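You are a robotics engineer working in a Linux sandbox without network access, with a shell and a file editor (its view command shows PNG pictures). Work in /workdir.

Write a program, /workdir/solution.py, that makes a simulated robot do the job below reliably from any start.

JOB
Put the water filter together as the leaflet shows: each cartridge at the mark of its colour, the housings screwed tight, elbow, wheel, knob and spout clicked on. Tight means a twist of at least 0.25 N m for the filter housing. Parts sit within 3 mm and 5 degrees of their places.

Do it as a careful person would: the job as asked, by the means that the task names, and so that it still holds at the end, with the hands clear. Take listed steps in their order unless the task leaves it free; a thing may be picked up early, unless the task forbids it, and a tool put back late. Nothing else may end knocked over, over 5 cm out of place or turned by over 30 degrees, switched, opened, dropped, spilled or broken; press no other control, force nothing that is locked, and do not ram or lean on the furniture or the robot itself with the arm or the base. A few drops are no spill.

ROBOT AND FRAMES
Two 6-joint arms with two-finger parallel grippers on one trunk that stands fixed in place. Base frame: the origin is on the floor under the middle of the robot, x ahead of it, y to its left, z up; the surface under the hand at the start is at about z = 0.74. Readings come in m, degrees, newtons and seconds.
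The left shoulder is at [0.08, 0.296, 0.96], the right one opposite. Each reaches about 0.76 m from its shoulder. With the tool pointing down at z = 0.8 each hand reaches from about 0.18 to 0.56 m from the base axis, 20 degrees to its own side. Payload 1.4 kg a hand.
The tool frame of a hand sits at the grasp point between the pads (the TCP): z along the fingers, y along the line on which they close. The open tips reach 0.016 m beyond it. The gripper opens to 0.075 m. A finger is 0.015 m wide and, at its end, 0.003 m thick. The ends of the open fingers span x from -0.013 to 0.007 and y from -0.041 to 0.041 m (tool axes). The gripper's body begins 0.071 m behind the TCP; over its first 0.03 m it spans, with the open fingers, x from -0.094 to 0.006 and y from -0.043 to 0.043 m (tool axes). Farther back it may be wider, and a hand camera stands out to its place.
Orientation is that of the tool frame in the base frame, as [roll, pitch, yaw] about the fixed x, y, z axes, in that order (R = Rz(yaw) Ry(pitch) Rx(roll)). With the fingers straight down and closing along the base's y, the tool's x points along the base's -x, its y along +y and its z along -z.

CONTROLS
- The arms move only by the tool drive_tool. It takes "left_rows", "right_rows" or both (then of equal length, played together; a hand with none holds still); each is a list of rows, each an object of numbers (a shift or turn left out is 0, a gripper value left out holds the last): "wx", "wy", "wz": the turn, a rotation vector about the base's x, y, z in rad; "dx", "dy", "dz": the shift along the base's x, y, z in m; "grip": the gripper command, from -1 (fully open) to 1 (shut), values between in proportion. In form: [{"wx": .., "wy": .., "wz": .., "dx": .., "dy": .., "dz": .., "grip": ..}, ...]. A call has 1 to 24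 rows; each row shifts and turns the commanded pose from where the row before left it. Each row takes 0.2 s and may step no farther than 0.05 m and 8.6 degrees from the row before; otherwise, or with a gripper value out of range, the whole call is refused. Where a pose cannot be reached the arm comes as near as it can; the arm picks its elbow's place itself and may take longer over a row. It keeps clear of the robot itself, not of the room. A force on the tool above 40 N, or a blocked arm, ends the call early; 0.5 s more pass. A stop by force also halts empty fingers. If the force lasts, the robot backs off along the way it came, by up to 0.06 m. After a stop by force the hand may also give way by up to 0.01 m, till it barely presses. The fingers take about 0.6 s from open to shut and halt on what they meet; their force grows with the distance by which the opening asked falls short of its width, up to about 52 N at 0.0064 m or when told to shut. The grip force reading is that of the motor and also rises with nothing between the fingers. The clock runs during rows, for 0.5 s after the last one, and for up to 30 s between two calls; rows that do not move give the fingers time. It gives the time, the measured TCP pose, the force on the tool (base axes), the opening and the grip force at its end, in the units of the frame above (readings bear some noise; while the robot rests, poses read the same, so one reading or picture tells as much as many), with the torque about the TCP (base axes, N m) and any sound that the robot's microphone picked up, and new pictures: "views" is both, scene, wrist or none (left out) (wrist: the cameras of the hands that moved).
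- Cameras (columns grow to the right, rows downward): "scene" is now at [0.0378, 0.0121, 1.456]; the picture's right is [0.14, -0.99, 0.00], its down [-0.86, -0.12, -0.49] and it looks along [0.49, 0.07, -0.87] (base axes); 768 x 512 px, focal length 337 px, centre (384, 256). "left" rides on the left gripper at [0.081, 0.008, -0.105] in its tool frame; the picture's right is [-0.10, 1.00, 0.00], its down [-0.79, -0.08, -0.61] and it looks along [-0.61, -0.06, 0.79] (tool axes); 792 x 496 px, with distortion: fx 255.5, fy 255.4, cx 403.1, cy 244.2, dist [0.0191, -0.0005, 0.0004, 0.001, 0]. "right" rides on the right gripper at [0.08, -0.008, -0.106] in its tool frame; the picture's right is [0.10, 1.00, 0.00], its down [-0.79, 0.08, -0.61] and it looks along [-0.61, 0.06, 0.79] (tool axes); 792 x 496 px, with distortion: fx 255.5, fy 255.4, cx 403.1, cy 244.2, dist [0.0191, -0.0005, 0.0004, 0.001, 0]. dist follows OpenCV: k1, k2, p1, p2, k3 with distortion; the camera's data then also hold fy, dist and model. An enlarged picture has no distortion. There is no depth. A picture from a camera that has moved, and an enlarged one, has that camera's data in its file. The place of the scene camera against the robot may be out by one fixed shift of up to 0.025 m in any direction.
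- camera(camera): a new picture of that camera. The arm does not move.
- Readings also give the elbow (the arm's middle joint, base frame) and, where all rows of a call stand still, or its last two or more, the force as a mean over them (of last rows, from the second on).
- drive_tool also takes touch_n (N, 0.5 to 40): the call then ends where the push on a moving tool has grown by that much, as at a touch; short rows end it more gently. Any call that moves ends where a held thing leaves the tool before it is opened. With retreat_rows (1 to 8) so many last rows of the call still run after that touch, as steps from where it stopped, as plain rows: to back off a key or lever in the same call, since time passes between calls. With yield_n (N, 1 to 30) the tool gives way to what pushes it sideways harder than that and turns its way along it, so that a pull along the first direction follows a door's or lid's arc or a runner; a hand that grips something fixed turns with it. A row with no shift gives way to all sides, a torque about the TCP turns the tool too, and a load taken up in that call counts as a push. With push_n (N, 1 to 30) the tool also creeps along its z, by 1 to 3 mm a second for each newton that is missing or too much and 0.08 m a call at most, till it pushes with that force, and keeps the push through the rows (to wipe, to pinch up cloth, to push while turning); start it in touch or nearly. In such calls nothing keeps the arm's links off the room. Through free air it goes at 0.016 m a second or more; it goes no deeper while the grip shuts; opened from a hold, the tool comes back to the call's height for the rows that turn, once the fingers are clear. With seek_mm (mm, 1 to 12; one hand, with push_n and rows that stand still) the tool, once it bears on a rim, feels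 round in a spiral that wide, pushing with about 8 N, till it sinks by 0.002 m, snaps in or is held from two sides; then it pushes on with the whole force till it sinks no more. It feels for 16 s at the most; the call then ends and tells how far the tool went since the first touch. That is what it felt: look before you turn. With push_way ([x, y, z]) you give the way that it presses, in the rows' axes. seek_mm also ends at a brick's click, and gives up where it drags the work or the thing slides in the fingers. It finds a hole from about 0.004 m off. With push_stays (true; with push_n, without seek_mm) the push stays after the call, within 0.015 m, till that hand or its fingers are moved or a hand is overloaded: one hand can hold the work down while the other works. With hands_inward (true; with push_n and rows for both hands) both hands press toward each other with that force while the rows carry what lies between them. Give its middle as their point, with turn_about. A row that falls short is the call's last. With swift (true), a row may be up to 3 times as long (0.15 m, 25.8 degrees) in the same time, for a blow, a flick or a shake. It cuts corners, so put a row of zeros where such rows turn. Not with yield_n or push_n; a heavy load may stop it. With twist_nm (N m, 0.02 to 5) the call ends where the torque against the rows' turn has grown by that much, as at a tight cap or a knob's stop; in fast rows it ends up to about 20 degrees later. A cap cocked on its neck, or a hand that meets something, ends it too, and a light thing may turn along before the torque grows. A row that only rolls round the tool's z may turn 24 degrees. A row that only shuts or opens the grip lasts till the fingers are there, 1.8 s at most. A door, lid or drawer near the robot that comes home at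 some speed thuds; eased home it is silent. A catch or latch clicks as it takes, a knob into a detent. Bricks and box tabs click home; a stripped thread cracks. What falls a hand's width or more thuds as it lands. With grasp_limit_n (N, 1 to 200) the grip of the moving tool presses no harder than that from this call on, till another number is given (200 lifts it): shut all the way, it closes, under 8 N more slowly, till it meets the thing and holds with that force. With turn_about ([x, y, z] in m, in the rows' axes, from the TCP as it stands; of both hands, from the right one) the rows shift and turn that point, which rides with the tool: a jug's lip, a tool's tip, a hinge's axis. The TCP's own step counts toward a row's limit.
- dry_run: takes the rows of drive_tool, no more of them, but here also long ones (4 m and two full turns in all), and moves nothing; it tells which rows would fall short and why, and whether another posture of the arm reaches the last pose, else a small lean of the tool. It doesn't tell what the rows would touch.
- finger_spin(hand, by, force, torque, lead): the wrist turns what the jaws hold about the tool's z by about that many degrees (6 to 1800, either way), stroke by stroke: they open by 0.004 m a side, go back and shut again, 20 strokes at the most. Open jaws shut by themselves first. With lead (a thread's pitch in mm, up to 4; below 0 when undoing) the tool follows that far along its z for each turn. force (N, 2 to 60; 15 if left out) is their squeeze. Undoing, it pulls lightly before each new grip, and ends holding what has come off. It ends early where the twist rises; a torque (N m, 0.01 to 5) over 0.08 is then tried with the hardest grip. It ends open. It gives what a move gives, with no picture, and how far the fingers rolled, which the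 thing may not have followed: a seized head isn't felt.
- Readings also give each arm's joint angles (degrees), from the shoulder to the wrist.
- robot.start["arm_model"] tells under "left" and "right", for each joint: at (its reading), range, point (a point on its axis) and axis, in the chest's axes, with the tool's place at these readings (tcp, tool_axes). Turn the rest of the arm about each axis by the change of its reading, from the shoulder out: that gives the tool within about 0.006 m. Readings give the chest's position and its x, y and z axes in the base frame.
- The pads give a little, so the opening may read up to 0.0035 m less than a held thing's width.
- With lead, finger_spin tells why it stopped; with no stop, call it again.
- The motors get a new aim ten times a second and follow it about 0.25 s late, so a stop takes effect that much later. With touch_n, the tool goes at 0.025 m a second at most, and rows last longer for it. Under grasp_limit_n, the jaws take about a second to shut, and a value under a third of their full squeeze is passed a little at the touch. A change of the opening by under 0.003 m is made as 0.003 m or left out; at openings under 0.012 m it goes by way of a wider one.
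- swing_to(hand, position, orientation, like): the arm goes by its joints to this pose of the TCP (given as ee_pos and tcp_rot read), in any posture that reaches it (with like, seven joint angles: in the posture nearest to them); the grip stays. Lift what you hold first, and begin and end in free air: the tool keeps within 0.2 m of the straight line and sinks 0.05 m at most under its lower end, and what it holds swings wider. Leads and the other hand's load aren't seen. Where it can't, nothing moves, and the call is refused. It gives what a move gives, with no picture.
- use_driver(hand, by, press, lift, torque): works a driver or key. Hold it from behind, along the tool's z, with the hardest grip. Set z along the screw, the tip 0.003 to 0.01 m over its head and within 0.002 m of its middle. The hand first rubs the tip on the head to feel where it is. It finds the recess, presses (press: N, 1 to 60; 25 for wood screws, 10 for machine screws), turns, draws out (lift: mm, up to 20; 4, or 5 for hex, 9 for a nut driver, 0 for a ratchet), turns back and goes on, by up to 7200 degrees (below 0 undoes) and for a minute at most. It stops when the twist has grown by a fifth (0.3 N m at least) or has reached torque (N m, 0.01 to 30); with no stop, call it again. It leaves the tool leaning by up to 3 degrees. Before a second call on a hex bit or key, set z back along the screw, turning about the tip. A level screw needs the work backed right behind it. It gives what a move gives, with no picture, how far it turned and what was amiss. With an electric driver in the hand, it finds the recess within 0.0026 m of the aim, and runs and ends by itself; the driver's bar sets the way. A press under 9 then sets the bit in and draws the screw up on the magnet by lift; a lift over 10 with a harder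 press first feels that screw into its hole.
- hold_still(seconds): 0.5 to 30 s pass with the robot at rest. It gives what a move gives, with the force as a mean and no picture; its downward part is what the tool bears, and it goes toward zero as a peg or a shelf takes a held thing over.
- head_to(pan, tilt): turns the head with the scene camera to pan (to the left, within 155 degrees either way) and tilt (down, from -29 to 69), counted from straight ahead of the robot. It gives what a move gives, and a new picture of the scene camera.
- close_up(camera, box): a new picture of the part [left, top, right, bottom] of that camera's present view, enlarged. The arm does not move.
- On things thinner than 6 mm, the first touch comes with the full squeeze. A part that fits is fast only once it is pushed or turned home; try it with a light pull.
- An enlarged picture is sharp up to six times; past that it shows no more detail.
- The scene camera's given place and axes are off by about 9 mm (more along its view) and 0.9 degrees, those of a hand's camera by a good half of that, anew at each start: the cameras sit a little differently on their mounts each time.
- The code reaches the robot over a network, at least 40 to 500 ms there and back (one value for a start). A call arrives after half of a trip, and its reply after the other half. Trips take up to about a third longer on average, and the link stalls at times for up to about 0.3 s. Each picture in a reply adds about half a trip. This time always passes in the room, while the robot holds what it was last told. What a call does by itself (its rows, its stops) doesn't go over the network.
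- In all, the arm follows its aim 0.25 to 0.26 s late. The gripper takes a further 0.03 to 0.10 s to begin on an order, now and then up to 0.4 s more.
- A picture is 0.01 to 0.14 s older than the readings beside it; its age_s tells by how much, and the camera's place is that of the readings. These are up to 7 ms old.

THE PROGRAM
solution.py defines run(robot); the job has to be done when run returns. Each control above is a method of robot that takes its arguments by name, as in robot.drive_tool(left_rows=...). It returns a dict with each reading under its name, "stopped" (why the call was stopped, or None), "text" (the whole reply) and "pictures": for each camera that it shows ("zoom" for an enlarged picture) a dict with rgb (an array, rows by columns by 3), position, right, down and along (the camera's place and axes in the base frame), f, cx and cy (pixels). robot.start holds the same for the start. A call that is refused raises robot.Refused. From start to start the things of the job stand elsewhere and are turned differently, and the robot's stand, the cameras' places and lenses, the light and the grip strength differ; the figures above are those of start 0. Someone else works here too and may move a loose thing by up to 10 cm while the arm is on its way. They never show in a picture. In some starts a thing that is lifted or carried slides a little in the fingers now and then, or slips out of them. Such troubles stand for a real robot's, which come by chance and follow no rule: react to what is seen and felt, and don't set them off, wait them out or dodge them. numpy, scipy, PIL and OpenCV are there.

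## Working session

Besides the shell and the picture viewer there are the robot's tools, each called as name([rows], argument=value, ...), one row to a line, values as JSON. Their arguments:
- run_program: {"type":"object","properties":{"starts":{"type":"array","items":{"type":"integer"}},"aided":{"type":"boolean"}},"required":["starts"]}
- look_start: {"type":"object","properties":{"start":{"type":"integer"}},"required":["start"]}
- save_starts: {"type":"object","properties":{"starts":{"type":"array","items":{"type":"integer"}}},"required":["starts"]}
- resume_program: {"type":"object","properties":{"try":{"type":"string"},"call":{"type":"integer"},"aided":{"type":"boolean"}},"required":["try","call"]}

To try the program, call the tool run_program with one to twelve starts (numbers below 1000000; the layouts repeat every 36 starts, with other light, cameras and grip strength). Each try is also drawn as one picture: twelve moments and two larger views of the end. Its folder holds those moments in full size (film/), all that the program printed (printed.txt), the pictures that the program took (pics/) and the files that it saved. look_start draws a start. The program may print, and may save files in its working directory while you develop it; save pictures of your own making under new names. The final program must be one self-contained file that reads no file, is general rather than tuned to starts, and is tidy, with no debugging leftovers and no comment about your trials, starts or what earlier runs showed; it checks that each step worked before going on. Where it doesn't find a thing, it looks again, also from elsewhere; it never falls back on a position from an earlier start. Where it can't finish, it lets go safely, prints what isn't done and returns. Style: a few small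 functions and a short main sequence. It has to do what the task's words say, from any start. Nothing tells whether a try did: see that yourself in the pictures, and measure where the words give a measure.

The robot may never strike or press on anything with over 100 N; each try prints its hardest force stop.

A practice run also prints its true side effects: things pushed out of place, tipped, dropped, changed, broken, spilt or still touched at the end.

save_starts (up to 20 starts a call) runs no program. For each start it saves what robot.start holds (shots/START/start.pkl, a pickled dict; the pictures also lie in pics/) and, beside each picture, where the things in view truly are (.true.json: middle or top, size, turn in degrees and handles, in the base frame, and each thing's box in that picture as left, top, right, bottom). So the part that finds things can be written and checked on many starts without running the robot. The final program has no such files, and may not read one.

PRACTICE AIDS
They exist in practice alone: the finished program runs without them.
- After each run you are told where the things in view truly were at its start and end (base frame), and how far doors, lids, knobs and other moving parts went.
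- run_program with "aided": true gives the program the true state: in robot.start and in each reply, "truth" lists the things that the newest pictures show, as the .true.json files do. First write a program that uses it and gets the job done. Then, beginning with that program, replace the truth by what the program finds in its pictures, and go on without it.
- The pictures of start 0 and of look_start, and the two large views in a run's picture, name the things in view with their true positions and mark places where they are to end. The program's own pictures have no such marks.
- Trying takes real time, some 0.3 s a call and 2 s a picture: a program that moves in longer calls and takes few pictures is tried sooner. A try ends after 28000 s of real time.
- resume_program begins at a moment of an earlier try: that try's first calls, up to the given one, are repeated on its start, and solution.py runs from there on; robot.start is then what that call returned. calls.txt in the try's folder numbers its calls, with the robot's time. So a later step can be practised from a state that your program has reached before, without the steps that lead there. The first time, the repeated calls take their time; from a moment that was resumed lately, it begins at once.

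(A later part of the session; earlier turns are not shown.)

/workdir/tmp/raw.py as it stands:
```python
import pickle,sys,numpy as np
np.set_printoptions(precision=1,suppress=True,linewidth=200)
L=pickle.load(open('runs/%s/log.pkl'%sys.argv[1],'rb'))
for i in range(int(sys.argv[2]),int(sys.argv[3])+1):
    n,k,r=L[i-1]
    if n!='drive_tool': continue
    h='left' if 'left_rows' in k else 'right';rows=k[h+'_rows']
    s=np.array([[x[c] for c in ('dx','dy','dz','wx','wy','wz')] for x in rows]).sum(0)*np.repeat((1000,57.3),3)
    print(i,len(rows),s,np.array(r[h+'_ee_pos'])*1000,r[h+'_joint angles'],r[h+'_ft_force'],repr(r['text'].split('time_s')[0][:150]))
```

run_program(starts=[504,512,513,514,515,516,517,518,519,520,521,522])

```text
start 504: the program ran to its end; ended at 1951 s after 1277 calls; force stops 0; side effects: none; picture: runs/041_start504/film.png
truly, at the start (base frame, m): filter base middle [0.539, 0.164, 0.769], turned -102.0 degrees; sealing ring middle [0.361, 0.284, 0.756], turned -88.0 degrees; sediment cartridge middle [0.681, 0.314, 0.785], turned 174.0 degrees; sealing ring middle [0.363, 0.194, 0.756], turned -88.0 degrees; carbon cartridge middle [0.542, 0.433, 0.785], turned 151.0 degrees; sealing ring middle [0.366, 0.104, 0.756], turned -88.0 degrees; mineral cartridge middle [0.384, 0.499, 0.785], turned 166.0 degrees; filter housing middle [0.453, -0.138, 0.768], turned -99.0 degrees; filter housing middle [0.311, -0.211, 0.768], turned -63.0 degrees; filter housing middle [0.504, -0.37, 0.768], turned -15.0 degrees; inlet elbow middle [0.411, 0.426, 0.749], turned 93.0 degrees; month wheel middle [0.277, 0.304, 0.746], turned 21.0 degrees; flow knob middle [0.357, -0.064, 0.751], turned -175.0 degrees; swan neck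 spout middle [0.587, -0.159, 0.829], turned 11.0 degrees; seal rest middle [0.363, 0.194, 0.747], turned -88.0 degrees; spout block middle [0.579, -0.118, 0.757], turned -79.0 degrees
truly, at the end (base frame, m): filter base middle [0.539, 0.164, 0.769], turned -102.0 degrees; sealing ring middle [0.559, 0.261, 0.777], turned -92.0 degrees; sediment cartridge middle [0.56, 0.261, 0.82], turned 173.0 degrees; sealing ring middle [0.542, 0.177, 0.777], turned -107.0 degrees; carbon cartridge middle [0.542, 0.178, 0.82], turned 120.0 degrees; sealing ring middle [0.524, 0.094, 0.777], turned -138.0 degrees; mineral cartridge middle [0.524, 0.095, 0.82], turned 113.0 degrees; filter housing middle [0.56, 0.261, 0.839], turned 160.0 degrees; filter housing middle [0.542, 0.178, 0.839], turned -141.0 degrees; filter housing middle [0.525, 0.095, 0.839], turned -169.0 degrees; inlet elbow middle [0.603, 0.331, 0.792], turned -102.0 degrees; month wheel middle [0.547, 0.336, 0.781], turned 134.0 degrees; flow knob middle [0.478, 0.013, 0.786], turned -157.0 degrees; swan neck spout middle [0.498, 0.008, 0.86], turned -101.0 degrees
The water filter is put together. setbacks 2

start 512: the program ran to its end; ended at 1556 s after 1154 calls; force stops 0; side effects: none; picture: runs/041_start512/film.png
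truly, at the start (base frame, m): filter base middle [0.454, 0.112, 0.769], turned -91.0 degrees; sealing ring middle [0.288, 0.146, 0.756], turned -87.0 degrees; sediment cartridge middle [0.528, 0.389, 0.785], turned 20.0 degrees; sealing ring middle [0.293, 0.056, 0.756], turned -87.0 degrees; carbon cartridge middle [0.51, 0.452, 0.785], turned -101.0 degrees; sealing ring middle [0.299, -0.034, 0.756], turned -87.0 degrees; mineral cartridge middle [0.337, 0.492, 0.785], turned -54.0 degrees; filter housing middle [0.33, -0.175, 0.768], turned -80.0 degrees; filter housing middle [0.343, -0.363, 0.768], turned -125.0 degrees; filter housing middle [0.503, -0.213, 0.768], turned 103.0 degrees; inlet elbow middle [0.4, 0.496, 0.749], turned -6.0 degrees; month wheel middle [0.304, 0.308, 0.746], turned -1.0 degrees; flow knob middle [0.26, -0.175, 0.751], turned 91.0 degrees; swan neck spout middle [0.626, -0.181, 0.829], turned -33.0 degrees; seal rest middle [0.293, 0.056, 0.747], turned -87.0 degrees; water filter leaflet middle [0.742, 0.184, 0.873], turned -89.0 degrees
truly, at the end (base frame, m): filter base middle [0.454, 0.112, 0.769], turned -91.0 degrees; sealing ring middle [0.456, 0.212, 0.777], turned -22.0 degrees; sediment cartridge middle [0.455, 0.212, 0.82], turned 1.0 degrees; sealing ring middle [0.455, 0.127, 0.777], turned -102.0 degrees; carbon cartridge middle [0.454, 0.126, 0.82], turned -142.0 degrees; sealing ring middle [0.452, 0.042, 0.777], turned -137.0 degrees; mineral cartridge middle [0.453, 0.041, 0.82], turned -126.0 degrees; filter housing middle [0.456, 0.212, 0.839], turned -170.0 degrees; filter housing middle [0.453, 0.042, 0.839], turned -55.0 degrees; filter housing middle [0.454, 0.127, 0.839], turned -169.0 degrees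; inlet elbow middle [0.485, 0.288, 0.792], turned -91.0 degrees; month wheel middle [0.429, 0.282, 0.782], turned 54.0 degrees; flow knob middle [0.423, -0.048, 0.786], turned 18.0 degrees; swan neck spout middle [0.444, -0.048, 0.86], turned -91.0 degrees
The water filter is put together. setbacks 1

start 513: the program ran to its end; ended at 1765 s after 1167 calls; force stops 0; side effects: none; picture: runs/041_start513/film.png
truly, at the start (base frame, m): filter base middle [0.55, 0.118, 0.769], turned 74.0 degrees; sealing ring middle [0.361, 0.193, 0.756], turned -89.0 degrees; sediment cartridge middle [0.627, 0.376, 0.785], turned -123.0 degrees; sealing ring middle [0.363, 0.104, 0.756], turned -89.0 degrees; carbon cartridge middle [0.565, 0.435, 0.785], turned 1.0 degrees; sealing ring middle [0.365, 0.014, 0.756], turned -89.0 degrees; mineral cartridge middle [0.497, 0.545, 0.785], turned 140.0 degrees; filter housing middle [0.354, -0.13, 0.768], turned 105.0 degrees; filter housing middle [0.352, -0.283, 0.768], turned -72.0 degrees; filter housing middle [0.499, -0.268, 0.8], turned -96.0 degrees; inlet elbow middle [0.431, 0.464, 0.749], turned 160.0 degrees; month wheel middle [0.327, 0.319, 0.746], turned -59.0 degrees; flow knob middle [0.298, -0.003, 0.751], turned -2.0 degrees; swan neck spout middle [0.678, -0.205, 0.829], turned 31.0 degrees; seal rest middle [0.363, 0.104, 0.747], turned -89.0 degrees
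truly, at the end (base frame, m): filter base middle [0.549, 0.119, 0.769], turned 74.0 degrees; sealing ring middle [0.568, 0.186, 0.777], turned -96.0 degrees; sediment cartridge middle [0.522, 0.022, 0.82], turned -179.0 degrees; sealing ring middle [0.545, 0.104, 0.777], turned -106.0 degrees; carbon cartridge middle [0.545, 0.104, 0.82], turned -32.0 degrees; sealing ring middle [0.523, 0.023, 0.777], turned -107.0 degrees; mineral cartridge middle [0.568, 0.186, 0.82], turned 102.0 degrees; filter housing middle [0.568, 0.186, 0.839], turned 95.0 degrees; filter housing middle [0.545, 0.104, 0.839], turned -149.0 degrees; filter housing middle [0.522, 0.022, 0.839], turned -77.0 degrees; inlet elbow middle [0.475, -0.045, 0.792], turned 74.0 degrees; month wheel middle [0.531, -0.053, 0.782], turned -103.0 degrees; flow knob middle [0.619, 0.265, 0.786], turned 47.0 degrees; swan neck spout middle [0.6, 0.272, 0.86], turned 77.0 degrees
The water filter is put together. setbacks 0

start 514: the program ran to its end; ended at 2166 s after 1180 calls; force stops 0; side effects: none; picture: runs/041_start514/film.png
truly, at the start (base frame, m): filter base middle [0.483, 0.145, 0.769], turned -103.0 degrees; sealing ring middle [0.332, 0.279, 0.756], turned -101.0 degrees; sediment cartridge middle [0.533, 0.393, 0.785], turned 67.0 degrees; sealing ring middle [0.314, 0.191, 0.756], turned -101.0 degrees; carbon cartridge middle [0.461, 0.575, 0.785], turned 69.0 degrees; sealing ring middle [0.296, 0.103, 0.756], turned -101.0 degrees; mineral cartridge middle [0.379, 0.587, 0.785], turned -176.0 degrees; filter housing middle [0.467, -0.125, 0.768], turned -16.0 degrees; filter housing middle [0.274, -0.166, 0.768], turned 169.0 degrees; filter housing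 middle [0.389, -0.28, 0.768], turned -24.0 degrees; inlet elbow middle [0.34, 0.476, 0.749], turned -10.0 degrees; month wheel middle [0.272, 0.435, 0.746], turned 54.0 degrees; flow knob middle [0.311, -0.088, 0.751], turned 54.0 degrees; swan neck spout middle [0.589, -0.176, 0.829], turned -24.0 degrees; seal rest middle [0.314, 0.191, 0.747], turned -101.0 degrees; spout block middle [0.606, -0.137, 0.757], turned -114.0 degrees
truly, at the end (base frame, m): filter base middle [0.483, 0.144, 0.769], turned -103.0 degrees; sealing ring middle [0.506, 0.242, 0.777], turned -102.0 degrees; sediment cartridge middle [0.505, 0.242, 0.82], turned 49.0 degrees; sealing ring middle [0.486, 0.158, 0.777], turned -31.0 degrees; carbon cartridge middle [0.486, 0.159, 0.82], turned 19.0 degrees; sealing ring middle [0.468, 0.076, 0.777], turned -25.0 degrees; mineral cartridge middle [0.468, 0.076, 0.82], turned 114.0 degrees; filter housing middle [0.505, 0.242, 0.839], turned 179.0 degrees; filter housing middle [0.487, 0.159, 0.839], turned -151.0 degrees; filter housing middle [0.468, 0.076, 0.839], turned -156.0 degrees; inlet elbow middle [0.549, 0.311, 0.792], turned -103.0 degrees; month wheel middle [0.493, 0.316, 0.782], turned 68.0 degrees; flow knob middle [0.421, -0.006, 0.786], turned 73.0 degrees; swan neck spout middle [0.441, -0.01, 0.86], turned -103.0 degrees
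The water filter is put together. setbacks 0

start 515: the program ran to its end; ended at 2122 s after 1422 calls; force stops 0; side effects: none; picture: runs/041_start515/film.png
truly, at the start (base frame, m): filter base middle [0.583, 0.119, 0.769], turned -88.0 degrees; sealing ring middle [0.433, 0.185, 0.756], turned -108.0 degrees; sediment cartridge middle [0.658, 0.418, 0.785], turned -112.0 degrees; sealing ring middle [0.405, 0.099, 0.756], turned -108.0 degrees; carbon cartridge middle [0.742, 0.401, 0.785], turned 113.0 degrees; sealing ring middle [0.378, 0.013, 0.756], turned -108.0 degrees; mineral cartridge middle [0.581, 0.559, 0.785], turned -123.0 degrees; filter housing middle [0.491, -0.188, 0.768], turned -107.0 degrees; filter housing middle [0.347, -0.285, 0.768], turned -125.0 degrees; filter housing middle [0.497, -0.349, 0.768], turned -168.0 degrees; inlet elbow middle [0.43, 0.474, 0.749], turned -149.0 degrees; month wheel middle [0.456, 0.271, 0.746], turned 21.0 degrees; flow knob middle [0.379, -0.143, 0.751], turned 92.0 degrees; swan neck spout middle [0.617, -0.269, 0.829], turned -13.0 degrees; seal rest middle [0.405, 0.099, 0.747], turned -108.0 degrees; spout block middle [0.626, -0.228, 0.757], turned -103.0 degrees
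truly, at the end (base frame, m): filter base middle [0.582, 0.119, 0.769], turned -88.0 degrees; sealing ring middle [0.579, 0.219, 0.777], turned -103.0 degrees; sediment cartridge middle [0.579, 0.219, 0.82], turned -131.0 degrees; sealing ring middle [0.581, 0.135, 0.777], turned -105.0 degrees; carbon cartridge middle [0.582, 0.134, 0.82], turned 101.0 degrees; sealing ring middle [0.585, 0.05, 0.777], turned -113.0 degrees; mineral cartridge middle [0.585, 0.05, 0.82], turned -176.0 degrees; filter housing middle [0.578, 0.219, 0.839], turned -149.0 degrees; filter housing middle [0.582, 0.134, 0.839], turned -147.0 degrees; filter housing middle [0.585, 0.05, 0.839], turned 164.0 degrees; inlet elbow middle [0.603, 0.298, 0.792], turned -88.0 degrees; month wheel middle [0.547, 0.288, 0.782], turned 98.0 degrees; flow knob middle [0.561, -0.042, 0.786], turned 92.0 degrees; swan neck spout middle [0.581, -0.041, 0.86], turned -87.0 degrees
The water filter is put together. setbacks 1

start 516: the program ran to its end; ended at 1886 s after 1298 calls; force stops 0; side effects: none; picture: runs/041_start516/film.png
truly, at the start (base frame, m): filter base middle [0.589, -0.028, 0.769], turned -97.0 degrees; sealing ring middle [0.402, 0.091, 0.756], turned -108.0 degrees; sediment cartridge middle [0.59, 0.244, 0.785], turned -46.0 degrees; sealing ring middle [0.373, 0.005, 0.756], turned -108.0 degrees; carbon cartridge middle [0.519, 0.332, 0.785], turned 42.0 degrees; sealing ring middle [0.345, -0.08, 0.756], turned -108.0 degrees; mineral cartridge middle [0.448, 0.3, 0.785], turned 66.0 degrees; filter housing middle [0.397, -0.223, 0.768], turned 77.0 degrees; filter housing middle [0.311, -0.336, 0.768], turned 97.0 degrees; filter housing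 middle [0.465, -0.38, 0.768], turned -82.0 degrees; inlet elbow middle [0.52, 0.262, 0.749], turned -158.0 degrees; month wheel middle [0.377, 0.203, 0.746], turned -144.0 degrees; flow knob middle [0.316, -0.219, 0.751], turned -166.0 degrees; swan neck spout middle [0.626, -0.339, 0.829], turned 7.0 degrees; seal rest middle [0.373, 0.005, 0.747], turned -108.0 degrees; spout block middle [0.621, -0.298, 0.757], turned -83.0 degrees
truly, at the end (base frame, m): filter base middle [0.589, -0.028, 0.769], turned -97.0 degrees; sealing ring middle [0.6, 0.071, 0.777], turned -105.0 degrees; sediment cartridge middle [0.601, 0.071, 0.82], turned -62.0 degrees; sealing ring middle [0.59, -0.014, 0.777], turned -118.0 degrees; carbon cartridge middle [0.591, -0.013, 0.82], turned 10.0 degrees; sealing ring middle [0.582, -0.097, 0.777], turned -145.0 degrees; mineral cartridge middle [0.582, -0.098, 0.82], turned 29.0 degrees; filter housing middle [0.601, 0.071, 0.839], turned -150.0 degrees; filter housing middle [0.581, -0.098, 0.839], turned -159.0 degrees; filter housing middle [0.591, -0.013, 0.839], turned -179.0 degrees; inlet elbow middle [0.638, 0.144, 0.792], turned -97.0 degrees; month wheel middle [0.581, 0.144, 0.782], turned 178.0 degrees; flow knob middle [0.543, -0.184, 0.786], turned 162.0 degrees; swan neck spout middle [0.563, -0.186, 0.86], turned -97.0 degrees
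The water filter is put together. setbacks 0

start 517: the program ran to its end; ended at 1833 s after 1205 calls; force stops 0; side effects: none; picture: runs/041_start517/film.png
truly, at the start (base frame, m): filter base middle [0.531, 0.1, 0.769], turned -101.0 degrees; sealing ring middle [0.317, 0.175, 0.756], turned -69.0 degrees; sediment cartridge middle [0.512, 0.371, 0.785], turned -78.0 degrees; sealing ring middle [0.349, 0.091, 0.756], turned -69.0 degrees; carbon cartridge middle [0.368, 0.428, 0.785], turned -103.0 degrees; sealing ring middle [0.382, 0.007, 0.756], turned -69.0 degrees; mineral cartridge middle [0.325, 0.357, 0.785], turned -104.0 degrees; filter housing middle [0.417, -0.192, 0.768], turned 69.0 degrees; filter housing middle [0.444, -0.442, 0.768], turned -131.0 degrees; filter housing middle [0.43, -0.296, 0.768], turned 31.0 degrees; inlet elbow middle [0.419, 0.369, 0.749], turned 2.0 degrees; month wheel middle [0.398, 0.301, 0.746], turned -138.0 degrees; flow knob middle [0.3, -0.084, 0.751], turned -132.0 degrees; swan neck spout middle [0.621, -0.239, 0.829], turned -1.0 degrees; seal rest middle [0.349, 0.091, 0.747], turned -69.0 degrees
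truly, at the end (base frame, m): filter base middle [0.531, 0.1, 0.769], turned -101.0 degrees; sealing ring middle [0.551, 0.198, 0.777], turned -100.0 degrees; sediment cartridge middle [0.55, 0.198, 0.82], turned -101.0 degrees; sealing ring middle [0.534, 0.115, 0.777], turned -124.0 degrees; carbon cartridge middle [0.534, 0.115, 0.82], turned -148.0 degrees; sealing ring middle [0.518, 0.031, 0.777], turned -55.0 degrees; mineral cartridge middle [0.518, 0.031, 0.82], turned 171.0 degrees; filter housing middle [0.55, 0.198, 0.839], turned 103.0 degrees; filter housing middle [0.518, 0.031, 0.839], turned 141.0 degrees; filter housing middle [0.534, 0.115, 0.839], turned -170.0 degrees; inlet elbow middle [0.592, 0.269, 0.792], turned -102.0 degrees; month wheel middle [0.536, 0.272, 0.782], turned -81.0 degrees; flow knob middle [0.474, -0.052, 0.786], turned -106.0 degrees; swan neck spout middle [0.494, -0.056, 0.86], turned -101.0 degrees
The water filter is put together. setbacks 1

start 518: the program ran to its end; ended at 1977 s after 1244 calls; force stops 0; side effects: none; picture: runs/041_start518/film.png
truly, at the start (base frame, m): filter base middle [0.549, 0.043, 0.769], turned -96.0 degrees; sealing ring middle [0.372, 0.075, 0.756], turned -103.0 degrees; sediment cartridge middle [0.787, 0.171, 0.785], turned 37.0 degrees; sealing ring middle [0.352, -0.013, 0.756], turned -103.0 degrees; carbon cartridge middle [0.648, 0.344, 0.785], turned 33.0 degrees; sealing ring middle [0.332, -0.101, 0.756], turned -103.0 degrees; mineral cartridge middle [0.363, 0.373, 0.785], turned 62.0 degrees; filter housing middle [0.49, -0.253, 0.768], turned 140.0 degrees; filter housing middle [0.358, -0.393, 0.768], turned -61.0 degrees; filter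 housing middle [0.652, -0.456, 0.768], turned 79.0 degrees; inlet elbow middle [0.578, 0.337, 0.749], turned -17.0 degrees; month wheel middle [0.328, 0.196, 0.746], turned -31.0 degrees; flow knob middle [0.333, -0.199, 0.751], turned 71.0 degrees; swan neck spout middle [0.607, -0.326, 0.829], turned -1.0 degrees; seal rest middle [0.352, -0.013, 0.747], turned -103.0 degrees; spout block middle [0.607, -0.284, 0.757], turned -91.0 degrees
truly, at the end (base frame, m): filter base middle [0.549, 0.043, 0.769], turned -96.0 degrees; sealing ring middle [0.559, 0.142, 0.777], turned -102.0 degrees; sediment cartridge middle [0.559, 0.142, 0.82], turned 48.0 degrees; sealing ring middle [0.55, 0.058, 0.777], turned -102.0 degrees; carbon cartridge middle [0.55, 0.058, 0.82], turned -1.0 degrees; sealing ring middle [0.541, -0.027, 0.777], turned -139.0 degrees; mineral cartridge middle [0.541, -0.027, 0.82], turned -17.0 degrees; filter housing middle [0.559, 0.142, 0.839], turned -141.0 degrees; filter housing middle [0.55, 0.058, 0.839], turned -159.0 degrees; filter housing middle [0.541, -0.027, 0.839], turned -123.0 degrees; inlet elbow middle [0.595, 0.216, 0.792], turned -96.0 degrees; month wheel middle [0.539, 0.215, 0.782], turned 49.0 degrees; flow knob middle [0.504, -0.113, 0.786], turned 38.0 degrees; swan neck spout middle [0.524, -0.115, 0.86], turned -97.0 degrees
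The water filter is put together. setbacks 0

start 519: the program ran to its end; ended at 1599 s after 1200 calls; force stops 0; side effects: none; picture: runs/041_start519/film.png
truly, at the start (base frame, m): filter base middle [0.582, 0.105, 0.769], turned -80.0 degrees; sealing ring middle [0.426, 0.148, 0.756], turned -103.0 degrees; sediment cartridge middle [0.492, 0.356, 0.785], turned 160.0 degrees; sealing ring middle [0.406, 0.06, 0.756], turned -103.0 degrees; carbon cartridge middle [0.456, 0.553, 0.785], turned -52.0 degrees; sealing ring middle [0.386, -0.028, 0.756], turned -103.0 degrees; mineral cartridge middle [0.432, 0.447, 0.785], turned -113.0 degrees; filter housing middle [0.362, -0.15, 0.768], turned -163.0 degrees; filter housing middle [0.357, -0.267, 0.768], turned 4.0 degrees; filter housing middle [0.567, -0.294, 0.768], turned 1.0 degrees; inlet elbow middle [0.315, 0.24, 0.749], turned 16.0 degrees; month wheel middle [0.361, 0.339, 0.746], turned 39.0 degrees; flow knob middle [0.309, -0.036, 0.751], turned -155.0 degrees; swan neck spout middle [0.712, -0.21, 0.829], turned -34.0 degrees; seal rest middle [0.406, 0.06, 0.747], turned -103.0 degrees
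truly, at the end (base frame, m): filter base middle [0.582, 0.105, 0.769], turned -80.0 degrees; sealing ring middle [0.565, 0.203, 0.777], turned -92.0 degrees; sediment cartridge middle [0.565, 0.203, 0.82], turned 143.0 degrees; sealing ring middle [0.58, 0.12, 0.777], turned -105.0 degrees; carbon cartridge middle [0.58, 0.12, 0.82], turned -106.0 degrees; sealing ring middle [0.594, 0.036, 0.777], turned -109.0 degrees; mineral cartridge middle [0.595, 0.036, 0.82], turned -159.0 degrees; filter housing middle [0.565, 0.204, 0.839], turned 153.0 degrees; filter housing middle [0.58, 0.12, 0.839], turned -159.0 degrees; filter housing middle [0.594, 0.036, 0.839], turned -156.0 degrees; inlet elbow middle [0.579, 0.285, 0.792], turned -80.0 degrees; month wheel middle [0.525, 0.268, 0.782], turned 97.0 degrees; flow knob middle [0.582, -0.057, 0.786], turned 176.0 degrees; swan neck spout middle [0.602, -0.052, 0.86], turned -83.0 degrees
The water filter is put together. setbacks 0

start 520: the program ran to its end; ended at 1753 s after 1203 calls; force stops 0; side effects: none; picture: runs/041_start520/film.png
truly, at the start (base frame, m): filter base middle [0.505, 0.041, 0.769], turned -90.0 degrees; sealing ring middle [0.397, 0.137, 0.756], turned -94.0 degrees; sediment cartridge middle [0.606, 0.153, 0.785], turned -11.0 degrees; sealing ring middle [0.39, 0.047, 0.756], turned -94.0 degrees; carbon cartridge middle [0.635, 0.37, 0.785], turned 42.0 degrees; sealing ring middle [0.383, -0.042, 0.756], turned -94.0 degrees; mineral cartridge middle [0.383, 0.351, 0.785], turned 86.0 degrees; filter housing middle [0.564, -0.261, 0.768], turned -95.0 degrees; filter housing middle [0.319, -0.29, 0.768], turned -164.0 degrees; filter housing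 middle [0.481, -0.472, 0.768], turned -164.0 degrees; inlet elbow middle [0.455, 0.306, 0.749], turned -91.0 degrees; month wheel middle [0.319, 0.281, 0.746], turned -43.0 degrees; flow knob middle [0.318, -0.146, 0.751], turned -132.0 degrees; swan neck spout middle [0.657, -0.296, 0.829], turned -28.0 degrees; seal rest middle [0.39, 0.047, 0.747], turned -94.0 degrees
truly, at the end (base frame, m): filter base middle [0.505, 0.041, 0.769], turned -90.0 degrees; sealing ring middle [0.504, 0.142, 0.777], turned -105.0 degrees; sediment cartridge middle [0.504, 0.141, 0.82], turned -18.0 degrees; sealing ring middle [0.505, 0.056, 0.777], turned -115.0 degrees; carbon cartridge middle [0.505, 0.056, 0.82], turned 1.0 degrees; sealing ring middle [0.505, -0.029, 0.777], turned -31.0 degrees; mineral cartridge middle [0.504, -0.029, 0.82], turned 41.0 degrees; filter housing middle [0.504, 0.141, 0.839], turned -148.0 degrees; filter housing middle [0.505, 0.056, 0.839], turned -164.0 degrees; filter housing middle [0.505, -0.029, 0.839], turned -87.0 degrees; inlet elbow middle [0.532, 0.219, 0.792], turned -90.0 degrees; month wheel middle [0.476, 0.211, 0.782], turned 18.0 degrees; flow knob middle [0.477, -0.119, 0.786], turned -170.0 degrees; swan neck spout middle [0.497, -0.118, 0.86], turned -91.0 degrees
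The water filter is put together. setbacks 0

start 521: the program ran to its end; ended at 1924 s after 1351 calls; force stops 0; side effects: none; picture: runs/041_start521/film.png
truly, at the start (base frame, m): filter base middle [0.63, -0.011, 0.769], turned -81.0 degrees; sealing ring middle [0.444, 0.073, 0.756], turned -100.0 degrees; sediment cartridge middle [0.634, 0.27, 0.785], turned -59.0 degrees; sealing ring middle [0.428, -0.016, 0.756], turned -100.0 degrees; carbon cartridge middle [0.713, 0.322, 0.785], turned -177.0 degrees; sealing ring middle [0.412, -0.105, 0.756], turned -100.0 degrees; mineral cartridge middle [0.416, 0.316, 0.785], turned 138.0 degrees; filter housing middle [0.466, -0.293, 0.768], turned 100.0 degrees; filter housing middle [0.398, -0.443, 0.768], turned -67.0 degrees; filter housing middle [0.67, -0.472, 0.768], turned 48.0 degrees; inlet elbow middle [0.544, 0.326, 0.749], turned 108.0 degrees; month wheel middle [0.433, 0.195, 0.746], turned -147.0 degrees; flow knob middle [0.362, -0.3, 0.751], turned -29.0 degrees; swan neck spout middle [0.676, -0.339, 0.829], turned 26.0 degrees; seal rest middle [0.428, -0.016, 0.747], turned -100.0 degrees
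truly, at the end (base frame, m): filter base middle [0.63, -0.011, 0.769], turned -81.0 degrees; sealing ring middle [0.614, 0.087, 0.777], turned -106.0 degrees; sediment cartridge middle [0.614, 0.087, 0.82], turned -73.0 degrees; sealing ring middle [0.628, 0.003, 0.777], turned -109.0 degrees; carbon cartridge middle [0.627, 0.004, 0.82], turned -173.0 degrees; sealing ring middle [0.641, -0.081, 0.777], turned -73.0 degrees; mineral cartridge middle [0.642, -0.08, 0.82], turned 98.0 degrees; filter housing middle [0.614, 0.087, 0.839], turned -154.0 degrees; filter housing middle [0.628, 0.003, 0.839], turned -161.0 degrees; filter housing middle [0.641, -0.08, 0.839], turned -138.0 degrees; inlet elbow middle [0.629, 0.168, 0.792], turned -81.0 degrees; month wheel middle [0.575, 0.152, 0.782], turned -167.0 degrees; flow knob middle [0.628, -0.174, 0.786], turned -20.0 degrees; swan neck spout middle [0.648, -0.169, 0.86], turned -82.0 degrees
The water filter is put together. setbacks 0

start 522: the program ran to its end; ended at 1836 s after 1284 calls; force stops 0; side effects: none; picture: runs/041_start522/film.png
truly, at the start (base frame, m): filter base middle [0.575, 0.109, 0.769], turned -101.0 degrees; sealing ring middle [0.383, 0.149, 0.756], turned -92.0 degrees; sediment cartridge middle [0.709, 0.358, 0.785], turned 179.0 degrees; sealing ring middle [0.38, 0.059, 0.756], turned -92.0 degrees; carbon cartridge middle [0.757, 0.475, 0.785], turned -130.0 degrees; sealing ring middle [0.376, -0.03, 0.756], turned -92.0 degrees; mineral cartridge middle [0.553, 0.439, 0.785], turned 138.0 degrees; filter housing middle [0.549, -0.174, 0.768], turned -122.0 degrees; filter housing middle [0.349, -0.307, 0.768], turned -83.0 degrees;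 filter housing middle [0.53, -0.282, 0.768], turned 177.0 degrees; inlet elbow middle [0.375, 0.319, 0.749], turned -28.0 degrees; month wheel middle [0.535, 0.378, 0.746], turned -68.0 degrees; flow knob middle [0.417, -0.167, 0.751], turned 84.0 degrees; swan neck spout middle [0.645, -0.232, 0.829], turned 0.0 degrees; seal rest middle [0.38, 0.059, 0.747], turned -92.0 degrees; spout block middle [0.645, -0.19, 0.757], turned -90.0 degrees
truly, at the end (base frame, m): filter base middle [0.575, 0.109, 0.769], turned -100.0 degrees; sealing ring middle [0.593, 0.206, 0.777], turned -100.0 degrees; sediment cartridge middle [0.593, 0.207, 0.82], turned 170.0 degrees; sealing ring middle [0.577, 0.123, 0.777], turned -105.0 degrees; carbon cartridge middle [0.577, 0.124, 0.82], turned -163.0 degrees; sealing ring middle [0.562, 0.04, 0.777], turned -110.0 degrees; mineral cartridge middle [0.562, 0.04, 0.82], turned 97.0 degrees; filter housing middle [0.593, 0.207, 0.839], turned 102.0 degrees; filter housing middle [0.578, 0.123, 0.839], turned -68.0 degrees; filter housing middle [0.562, 0.04, 0.839], turned 147.0 degrees; inlet elbow middle [0.635, 0.278, 0.792], turned -100.0 degrees; month wheel middle [0.578, 0.281, 0.782], turned -133.0 degrees; flow knob middle [0.518, -0.044, 0.786], turned 96.0 degrees; swan neck spout middle [0.538, -0.047, 0.86], turned -101.0 degrees
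The water filter is put together. setbacks 1
```

```bash
cd /workdir; for r in runs/041_start*; do echo "== $r"; grep -h "SETBACK\|gone\|shifted\|loosen 1\|push down" $r/log.txt | cut -c1-220; done
```

```text
== runs/041_start504
[3 11s] gone [] [] ['base', 'leaflet', 'seal rest', 'spout block', 'ring', 'ring', 'ring', 'housing', 'housing', 'housing', 'white cartridge', 'black cartridge', 'green cartridge', 'wheel', 'knob', 'spout', 'elbow']
[431 489s] SETBACK Setback('the housing is not where it was') ['persist', 'mount', 'screw', 'stand', 'fetch', 'pick', 'take', 'approach', 'look']
[447 500s] gone ['housing'] ['housing'] []
[899 1334s] SETBACK Setback('the right arm was stopped: stopped in row 5 (right hand): the held thing left the tool; the commanded pose is now the measured one') ['persist', 'mount', 'plug', 'fetch', 'set_down', 'travel'
[911 1344s] shifted knob [ 0.99  4.94 -0.  ]
[912 1344s] gone [] [] ['elbow']
== runs/041_start512
[3 10s] gone [] [] ['base', 'leaflet', 'seal rest', 'spout block', 'ring', 'ring', 'ring', 'housing', 'housing', 'housing', 'white cartridge', 'black cartridge', 'green cartridge', 'wheel', 'knob', 'spout', 'elbow']
[674 802s] SETBACK Setback('the right arm was stopped: stopped in row 5 (right hand): the held thing left the tool; the commanded pose is now the measured one') ['persist', 'mount', 'screw', 'stand', 'fetch', 'pick', 'gl
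[687 808s] gone [] [] ['housing']
== runs/041_start513
[3 11s] gone [] [] ['base', 'leaflet', 'seal rest', 'spout block', 'ring', 'ring', 'ring', 'housing', 'housing', 'housing', 'white cartridge', 'black cartridge', 'green cartridge', 'wheel', 'knob', 'spout', 'elbow']
[178 193s] shifted white cartridge [3.94 2.27 0.51]
[217 229s] shifted white cartridge [-4.07 -2.38 -0.14]
== runs/041_start514
[3 12s] gone [] [] ['base', 'leaflet', 'seal rest', 'spout block', 'ring', 'ring', 'ring', 'housing', 'housing', 'housing', 'white cartridge', 'black cartridge', 'green cartridge', 'wheel', 'knob', 'spout', 'elbow']
[170 257s] push down left h-22 l10 [ 0.92 -0.4  -0.  ] [ 24.11 -10.47  19.11]
== runs/041_start515
[2 10s] gone [] [] ['base', 'leaflet', 'seal rest', 'spout block', 'ring', 'ring', 'ring', 'housing', 'housing', 'housing', 'white cartridge', 'black cartridge', 'green cartridge', 'wheel', 'knob', 'spout', 'elbow']
[73 88s] shifted black cartridge [ 1.24 -5.34 -0.34]
[76 88s] shifted knob [ 0.91 -4.7   0.16]
[185 213s] push down left h-22 l30 [ 0.97 -0.25 -0.  ] [24.58 -6.27 21.25]
[205 234s] push down left h-22 l30 [ 0.98 -0.22 -0.  ] [25.4  -5.61 20.09]
[225 254s] push down left h-22 l30 [ 0.85 -0.53 -0.  ] [ 22.55 -14.14  18.89]
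[293 309s] shifted white cartridge [4.05 2.72 0.59]
[571 673s] SETBACK Setback('the left arm was stopped: stopped in row 9 (left hand): the held thing left the tool; the commanded pose is now the measured one') ['persist', 'mount', 'screw', 'stand', 'fetch', 'travel', 'fo
[587 686s] gone [] [] ['housing']
== runs/041_start516
[2 9s] gone [] [] ['base', 'leaflet', 'seal rest', 'spout block', 'ring', 'ring', 'ring', 'housing', 'housing', 'housing', 'white cartridge', 'black cartridge', 'green cartridge', 'wheel', 'knob', 'spout', 'elbow']
[173 201s] push down right h28 l40 [ 0.99  0.13 -0.  ] [24.74  3.35 21.68]
[193 232s] push down right h28 l40 [ 0.9   0.44 -0.  ] [23.58 11.71 19.81]
== runs/041_start517
[2 10s] gone [] [] ['base', 'leaflet', 'seal rest', 'spout block', 'ring', 'ring', 'ring', 'housing', 'housing', 'housing', 'white cartridge', 'black cartridge', 'green cartridge', 'wheel', 'knob', 'spout', 'elbow']
[124 161s] push down left h-35 l20 [ 0.77 -0.64 -0.  ] [ 19.59 -16.15  20.31]
[687 945s] SETBACK Setback('the housing is not where it was') ['persist', 'mount', 'screw', 'stand', 'fetch', 'pick', 'take', 'approach', 'look']
[700 950s] gone ['housing'] ['housing'] []
== runs/041_start518
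[2 10s] gone [] [] ['base', 'leaflet', 'seal rest', 'spout block', 'ring', 'ring', 'ring', 'housing', 'housing', 'housing', 'white cartridge', 'black cartridge', 'green cartridge', 'wheel', 'knob', 'spout', 'elbow']
== runs/041_start519
[3 11s] gone [] [] ['base', 'leaflet', 'seal rest', 'spout block', 'ring', 'ring', 'ring', 'housing', 'housing', 'housing', 'white cartridge', 'black cartridge', 'green cartridge', 'wheel', 'knob', 'spout', 'elbow']
[211 196s] push down left h-10 l20 [-0.37 -0.93 -0.  ] [-10.03 -24.83  20.2 ]
== runs/041_start520
[2 10s] gone [] [] ['base', 'leaflet', 'seal rest', 'spout block', 'ring', 'ring', 'ring', 'housing', 'housing', 'housing', 'white cartridge', 'black cartridge', 'green cartridge', 'wheel', 'knob', 'spout', 'elbow']
== runs/041_start521
[2 9s] gone [] [] ['base', 'leaflet', 'seal rest', 'spout block', 'ring', 'ring', 'ring', 'housing', 'housing', 'housing', 'white cartridge', 'black cartridge', 'green cartridge', 'wheel', 'knob', 'spout', 'elbow']
== runs/041_start522
[2 11s] gone [] [] ['base', 'leaflet', 'seal rest', 'spout block', 'ring', 'ring', 'ring', 'housing', 'housing', 'housing', 'white cartridge', 'black cartridge', 'green cartridge', 'wheel', 'knob', 'spout', 'elbow']
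[233 227s] shifted white cartridge [3.91 2.12 0.54]
[292 283s] shifted white cartridge [-3.39 -2.15 -0.46]
[606 712s] SETBACK Setback('the housing is not where it was') ['persist', 'mount', 'screw', 'stand', 'fetch', 'pick', 'take', 'approach', 'look']
[621 718s] gone ['housing'] ['housing'] []
```

```bash
cd /workdir && for x in "041_start512 670 677" "041_start515 566 574" "041_start504 893 902"; do echo "== $x"; python tmp/raw.py $x | cut -c1-230; done; for x in 040_start508 040_start509; do grep -B3 -A2 "left the tool" runs/$x/log.txt | grep -v "  fit" | cut -c1-200; done
```

```text
== 041_start512 670 677
670 7 [  2.8   7.1 -29.8   0.5  -0.3  -0.1] [ 330.6 -378.6  767.4] [-40.9, 32.1, 0.0, 132.0, 22.7, 61.4, 83.1] [-0.7, 0.1, 1.0] ''
671 1 [ 0.  0.  0.  0. -0.  0.] [ 330.2 -377.2  767. ] [-41.0, 32.0, 0.0, 132.7, 21.8, 61.0, 83.4] [-0.1, -1.0, 0.4] ''
672 2 [-0.5  1.2  7.7  0.2 -0.2 -0.4] [ 329.6 -376.6  772.1] [-41.0, 30.8, 0.0, 132.9, 22.9, 61.0, 83.5] [-0.1, 0.0, -1.6] ''
673 3 [ 0.6 -0.3 14.  -0.  -0.   0.1] [ 329.1 -376.3  785.6] [-41.0, 27.9, 0.0, 132.7, 26.1, 61.0, 83.5] [1.0, 0.2, -0.8] ''
674 5 [ 1.2 -0.3 31.5 -0.1 -0.1  0.1] [ 331.4 -376.2  818.5] [-40.7, 21.6, 0.0, 131.2, 33.6, 60.9, 83.8] [0.5, -1.5, 0.5] ''
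== 041_start515 566 574
566 1 [ 0.7  0.2 -1.   0.1  0.1 -0. ] [319.9 136.5 773.3] [54.1, 39.1, 0.0, 116.4, 35.7, 118.7, -64.6] [-1.3, -0.2, 0.0] ''
567 1 [ 0. -0.  0.  0. -0.  0.] [320.2 137.1 772.7] [54.1, 39.6, 0.0, 116.0, 36.2, 119.1, -64.6] [0.3, -0.7, 1.1] ''
568 2 [ 0.3  0.8  7.5  0.6 -0.  -0.1] [319.2 138.6 775.8] [54.1, 39.2, 0.0, 116.0, 37.1, 119.1, -64.6] [-0.5, 0.5, -1.9] ''
569 3 [ 0.7 -0.6 15.  -0.3 -0.2  0.1] [320.8 137.7 790. ] [54.1, 36.9, 0.0, 115.6, 39.6, 119.1, -64.7] [0.4, -1.5, -1.2] ''
570 5 [-0.   0.3 31.8 -0.1 -0.1  0.1] [320.4 139.7 821.6] [53.9, 31.7, 0.0, 115.0, 45.5, 119.1, -64.9] [0.8, -0.5, -1.6] ''
571 24 [195.3  49.  146.5 -75.3 -42.4  76.4] [359.  139.3 837.1] [45.5, 27.0, 0.0, 112.3, 39.1, 114.5, -52.2] [-2.6, 0.8, 0.2] ''
== 041_start504 893 902
893 8 [  7.   11.6 -27.8   0.    0.4  -0.1] [346.2   1.2 760.8] [42.5, 32.7, 0.0, 136.7, -37.2, 76.9, -12.7] [-0.7, -2.1, 2.0] ''
894 1 [ 0.  0.  0.  0. -0. -0.] [347.2   2.6 761.1] [42.6, 32.9, 0.0, 136.7, -38.0, 77.0, -12.4] [-0.6, -0.6, 0.8] ''
895 2 [ 0.8  1.4  8.5  0.4 -0.2 -0.1] [345.6   2.  766.1] [42.7, 31.6, 0.0, 136.7, -36.2, 77.0, -12.4] [1.6, 0.5, -1.8] ''
896 3 [ 1.1  0.4 13.9  0.2 -0.2 -0. ] [347.    2.7 780.1] [42.6, 28.5, 0.0, 136.6, -33.4, 77.0, -12.4] [0.5, 0.2, -1.7] ''
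897 5 [ 0.4  0.  31.   0.  -0.1  0. ] [347.9   3.  810.8] [42.6, 22.0, 0.0, 135.9, -26.4, 77.0, -12.4] [1.7, -0.3, -1.6] ''
898 24 [ -52.6 -109.8   33.3   -0.1   66.   -52.5] [ 296.6 -105.5  847.2] [20.5, 15.5, 0.0, 126.0, 28.8, 62.4, 34.9] [-0.7, 0.4, 1.0] ''
899 14 [  2.2 -32.3 -53.1  -1.8  41.8 -38.9] [ 297.1 -119.7  821.6] [14.5, 25.1, 0.0, 124.3, 32.0, 58.2, 48.6] [0.1, 1.0, 0.2] ''
[832 1203s] gripped housing 54.199999999999996 err [ 0.69 -0.61 -0.53]
[835 1208s] bring True h41 l60 [0.47 0.09 0.79]
[836 1209s]   !! drive_tool stopped in row 1 (right hand): the held thing left the tool; the commanded pose is now the measured one {}
[836 1209s] SETBACK Setback('the right arm was stopped: stopped in row 1 (right hand): the held thing left the tool; the commanded pose is now the measured one') ['persist', 'mount', 'screw', 'stand',
[800 1097s] gripped housing 55.699999999999996 err [-0.95 -0.    0.45]
[803 1102s] bring True h19 l60 [ 0.6  -0.08  0.79]
[804 1104s]   !! drive_tool stopped in row 6 (right hand): the held thing left the tool; the commanded pose is now the measured one {}
[804 1104s] SETBACK Setback('the right arm was stopped: stopped in row 6 (right hand): the held thing left the tool; the commanded pose is now the measured one') ['persist', 'mount', 'screw', 'stand',
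```

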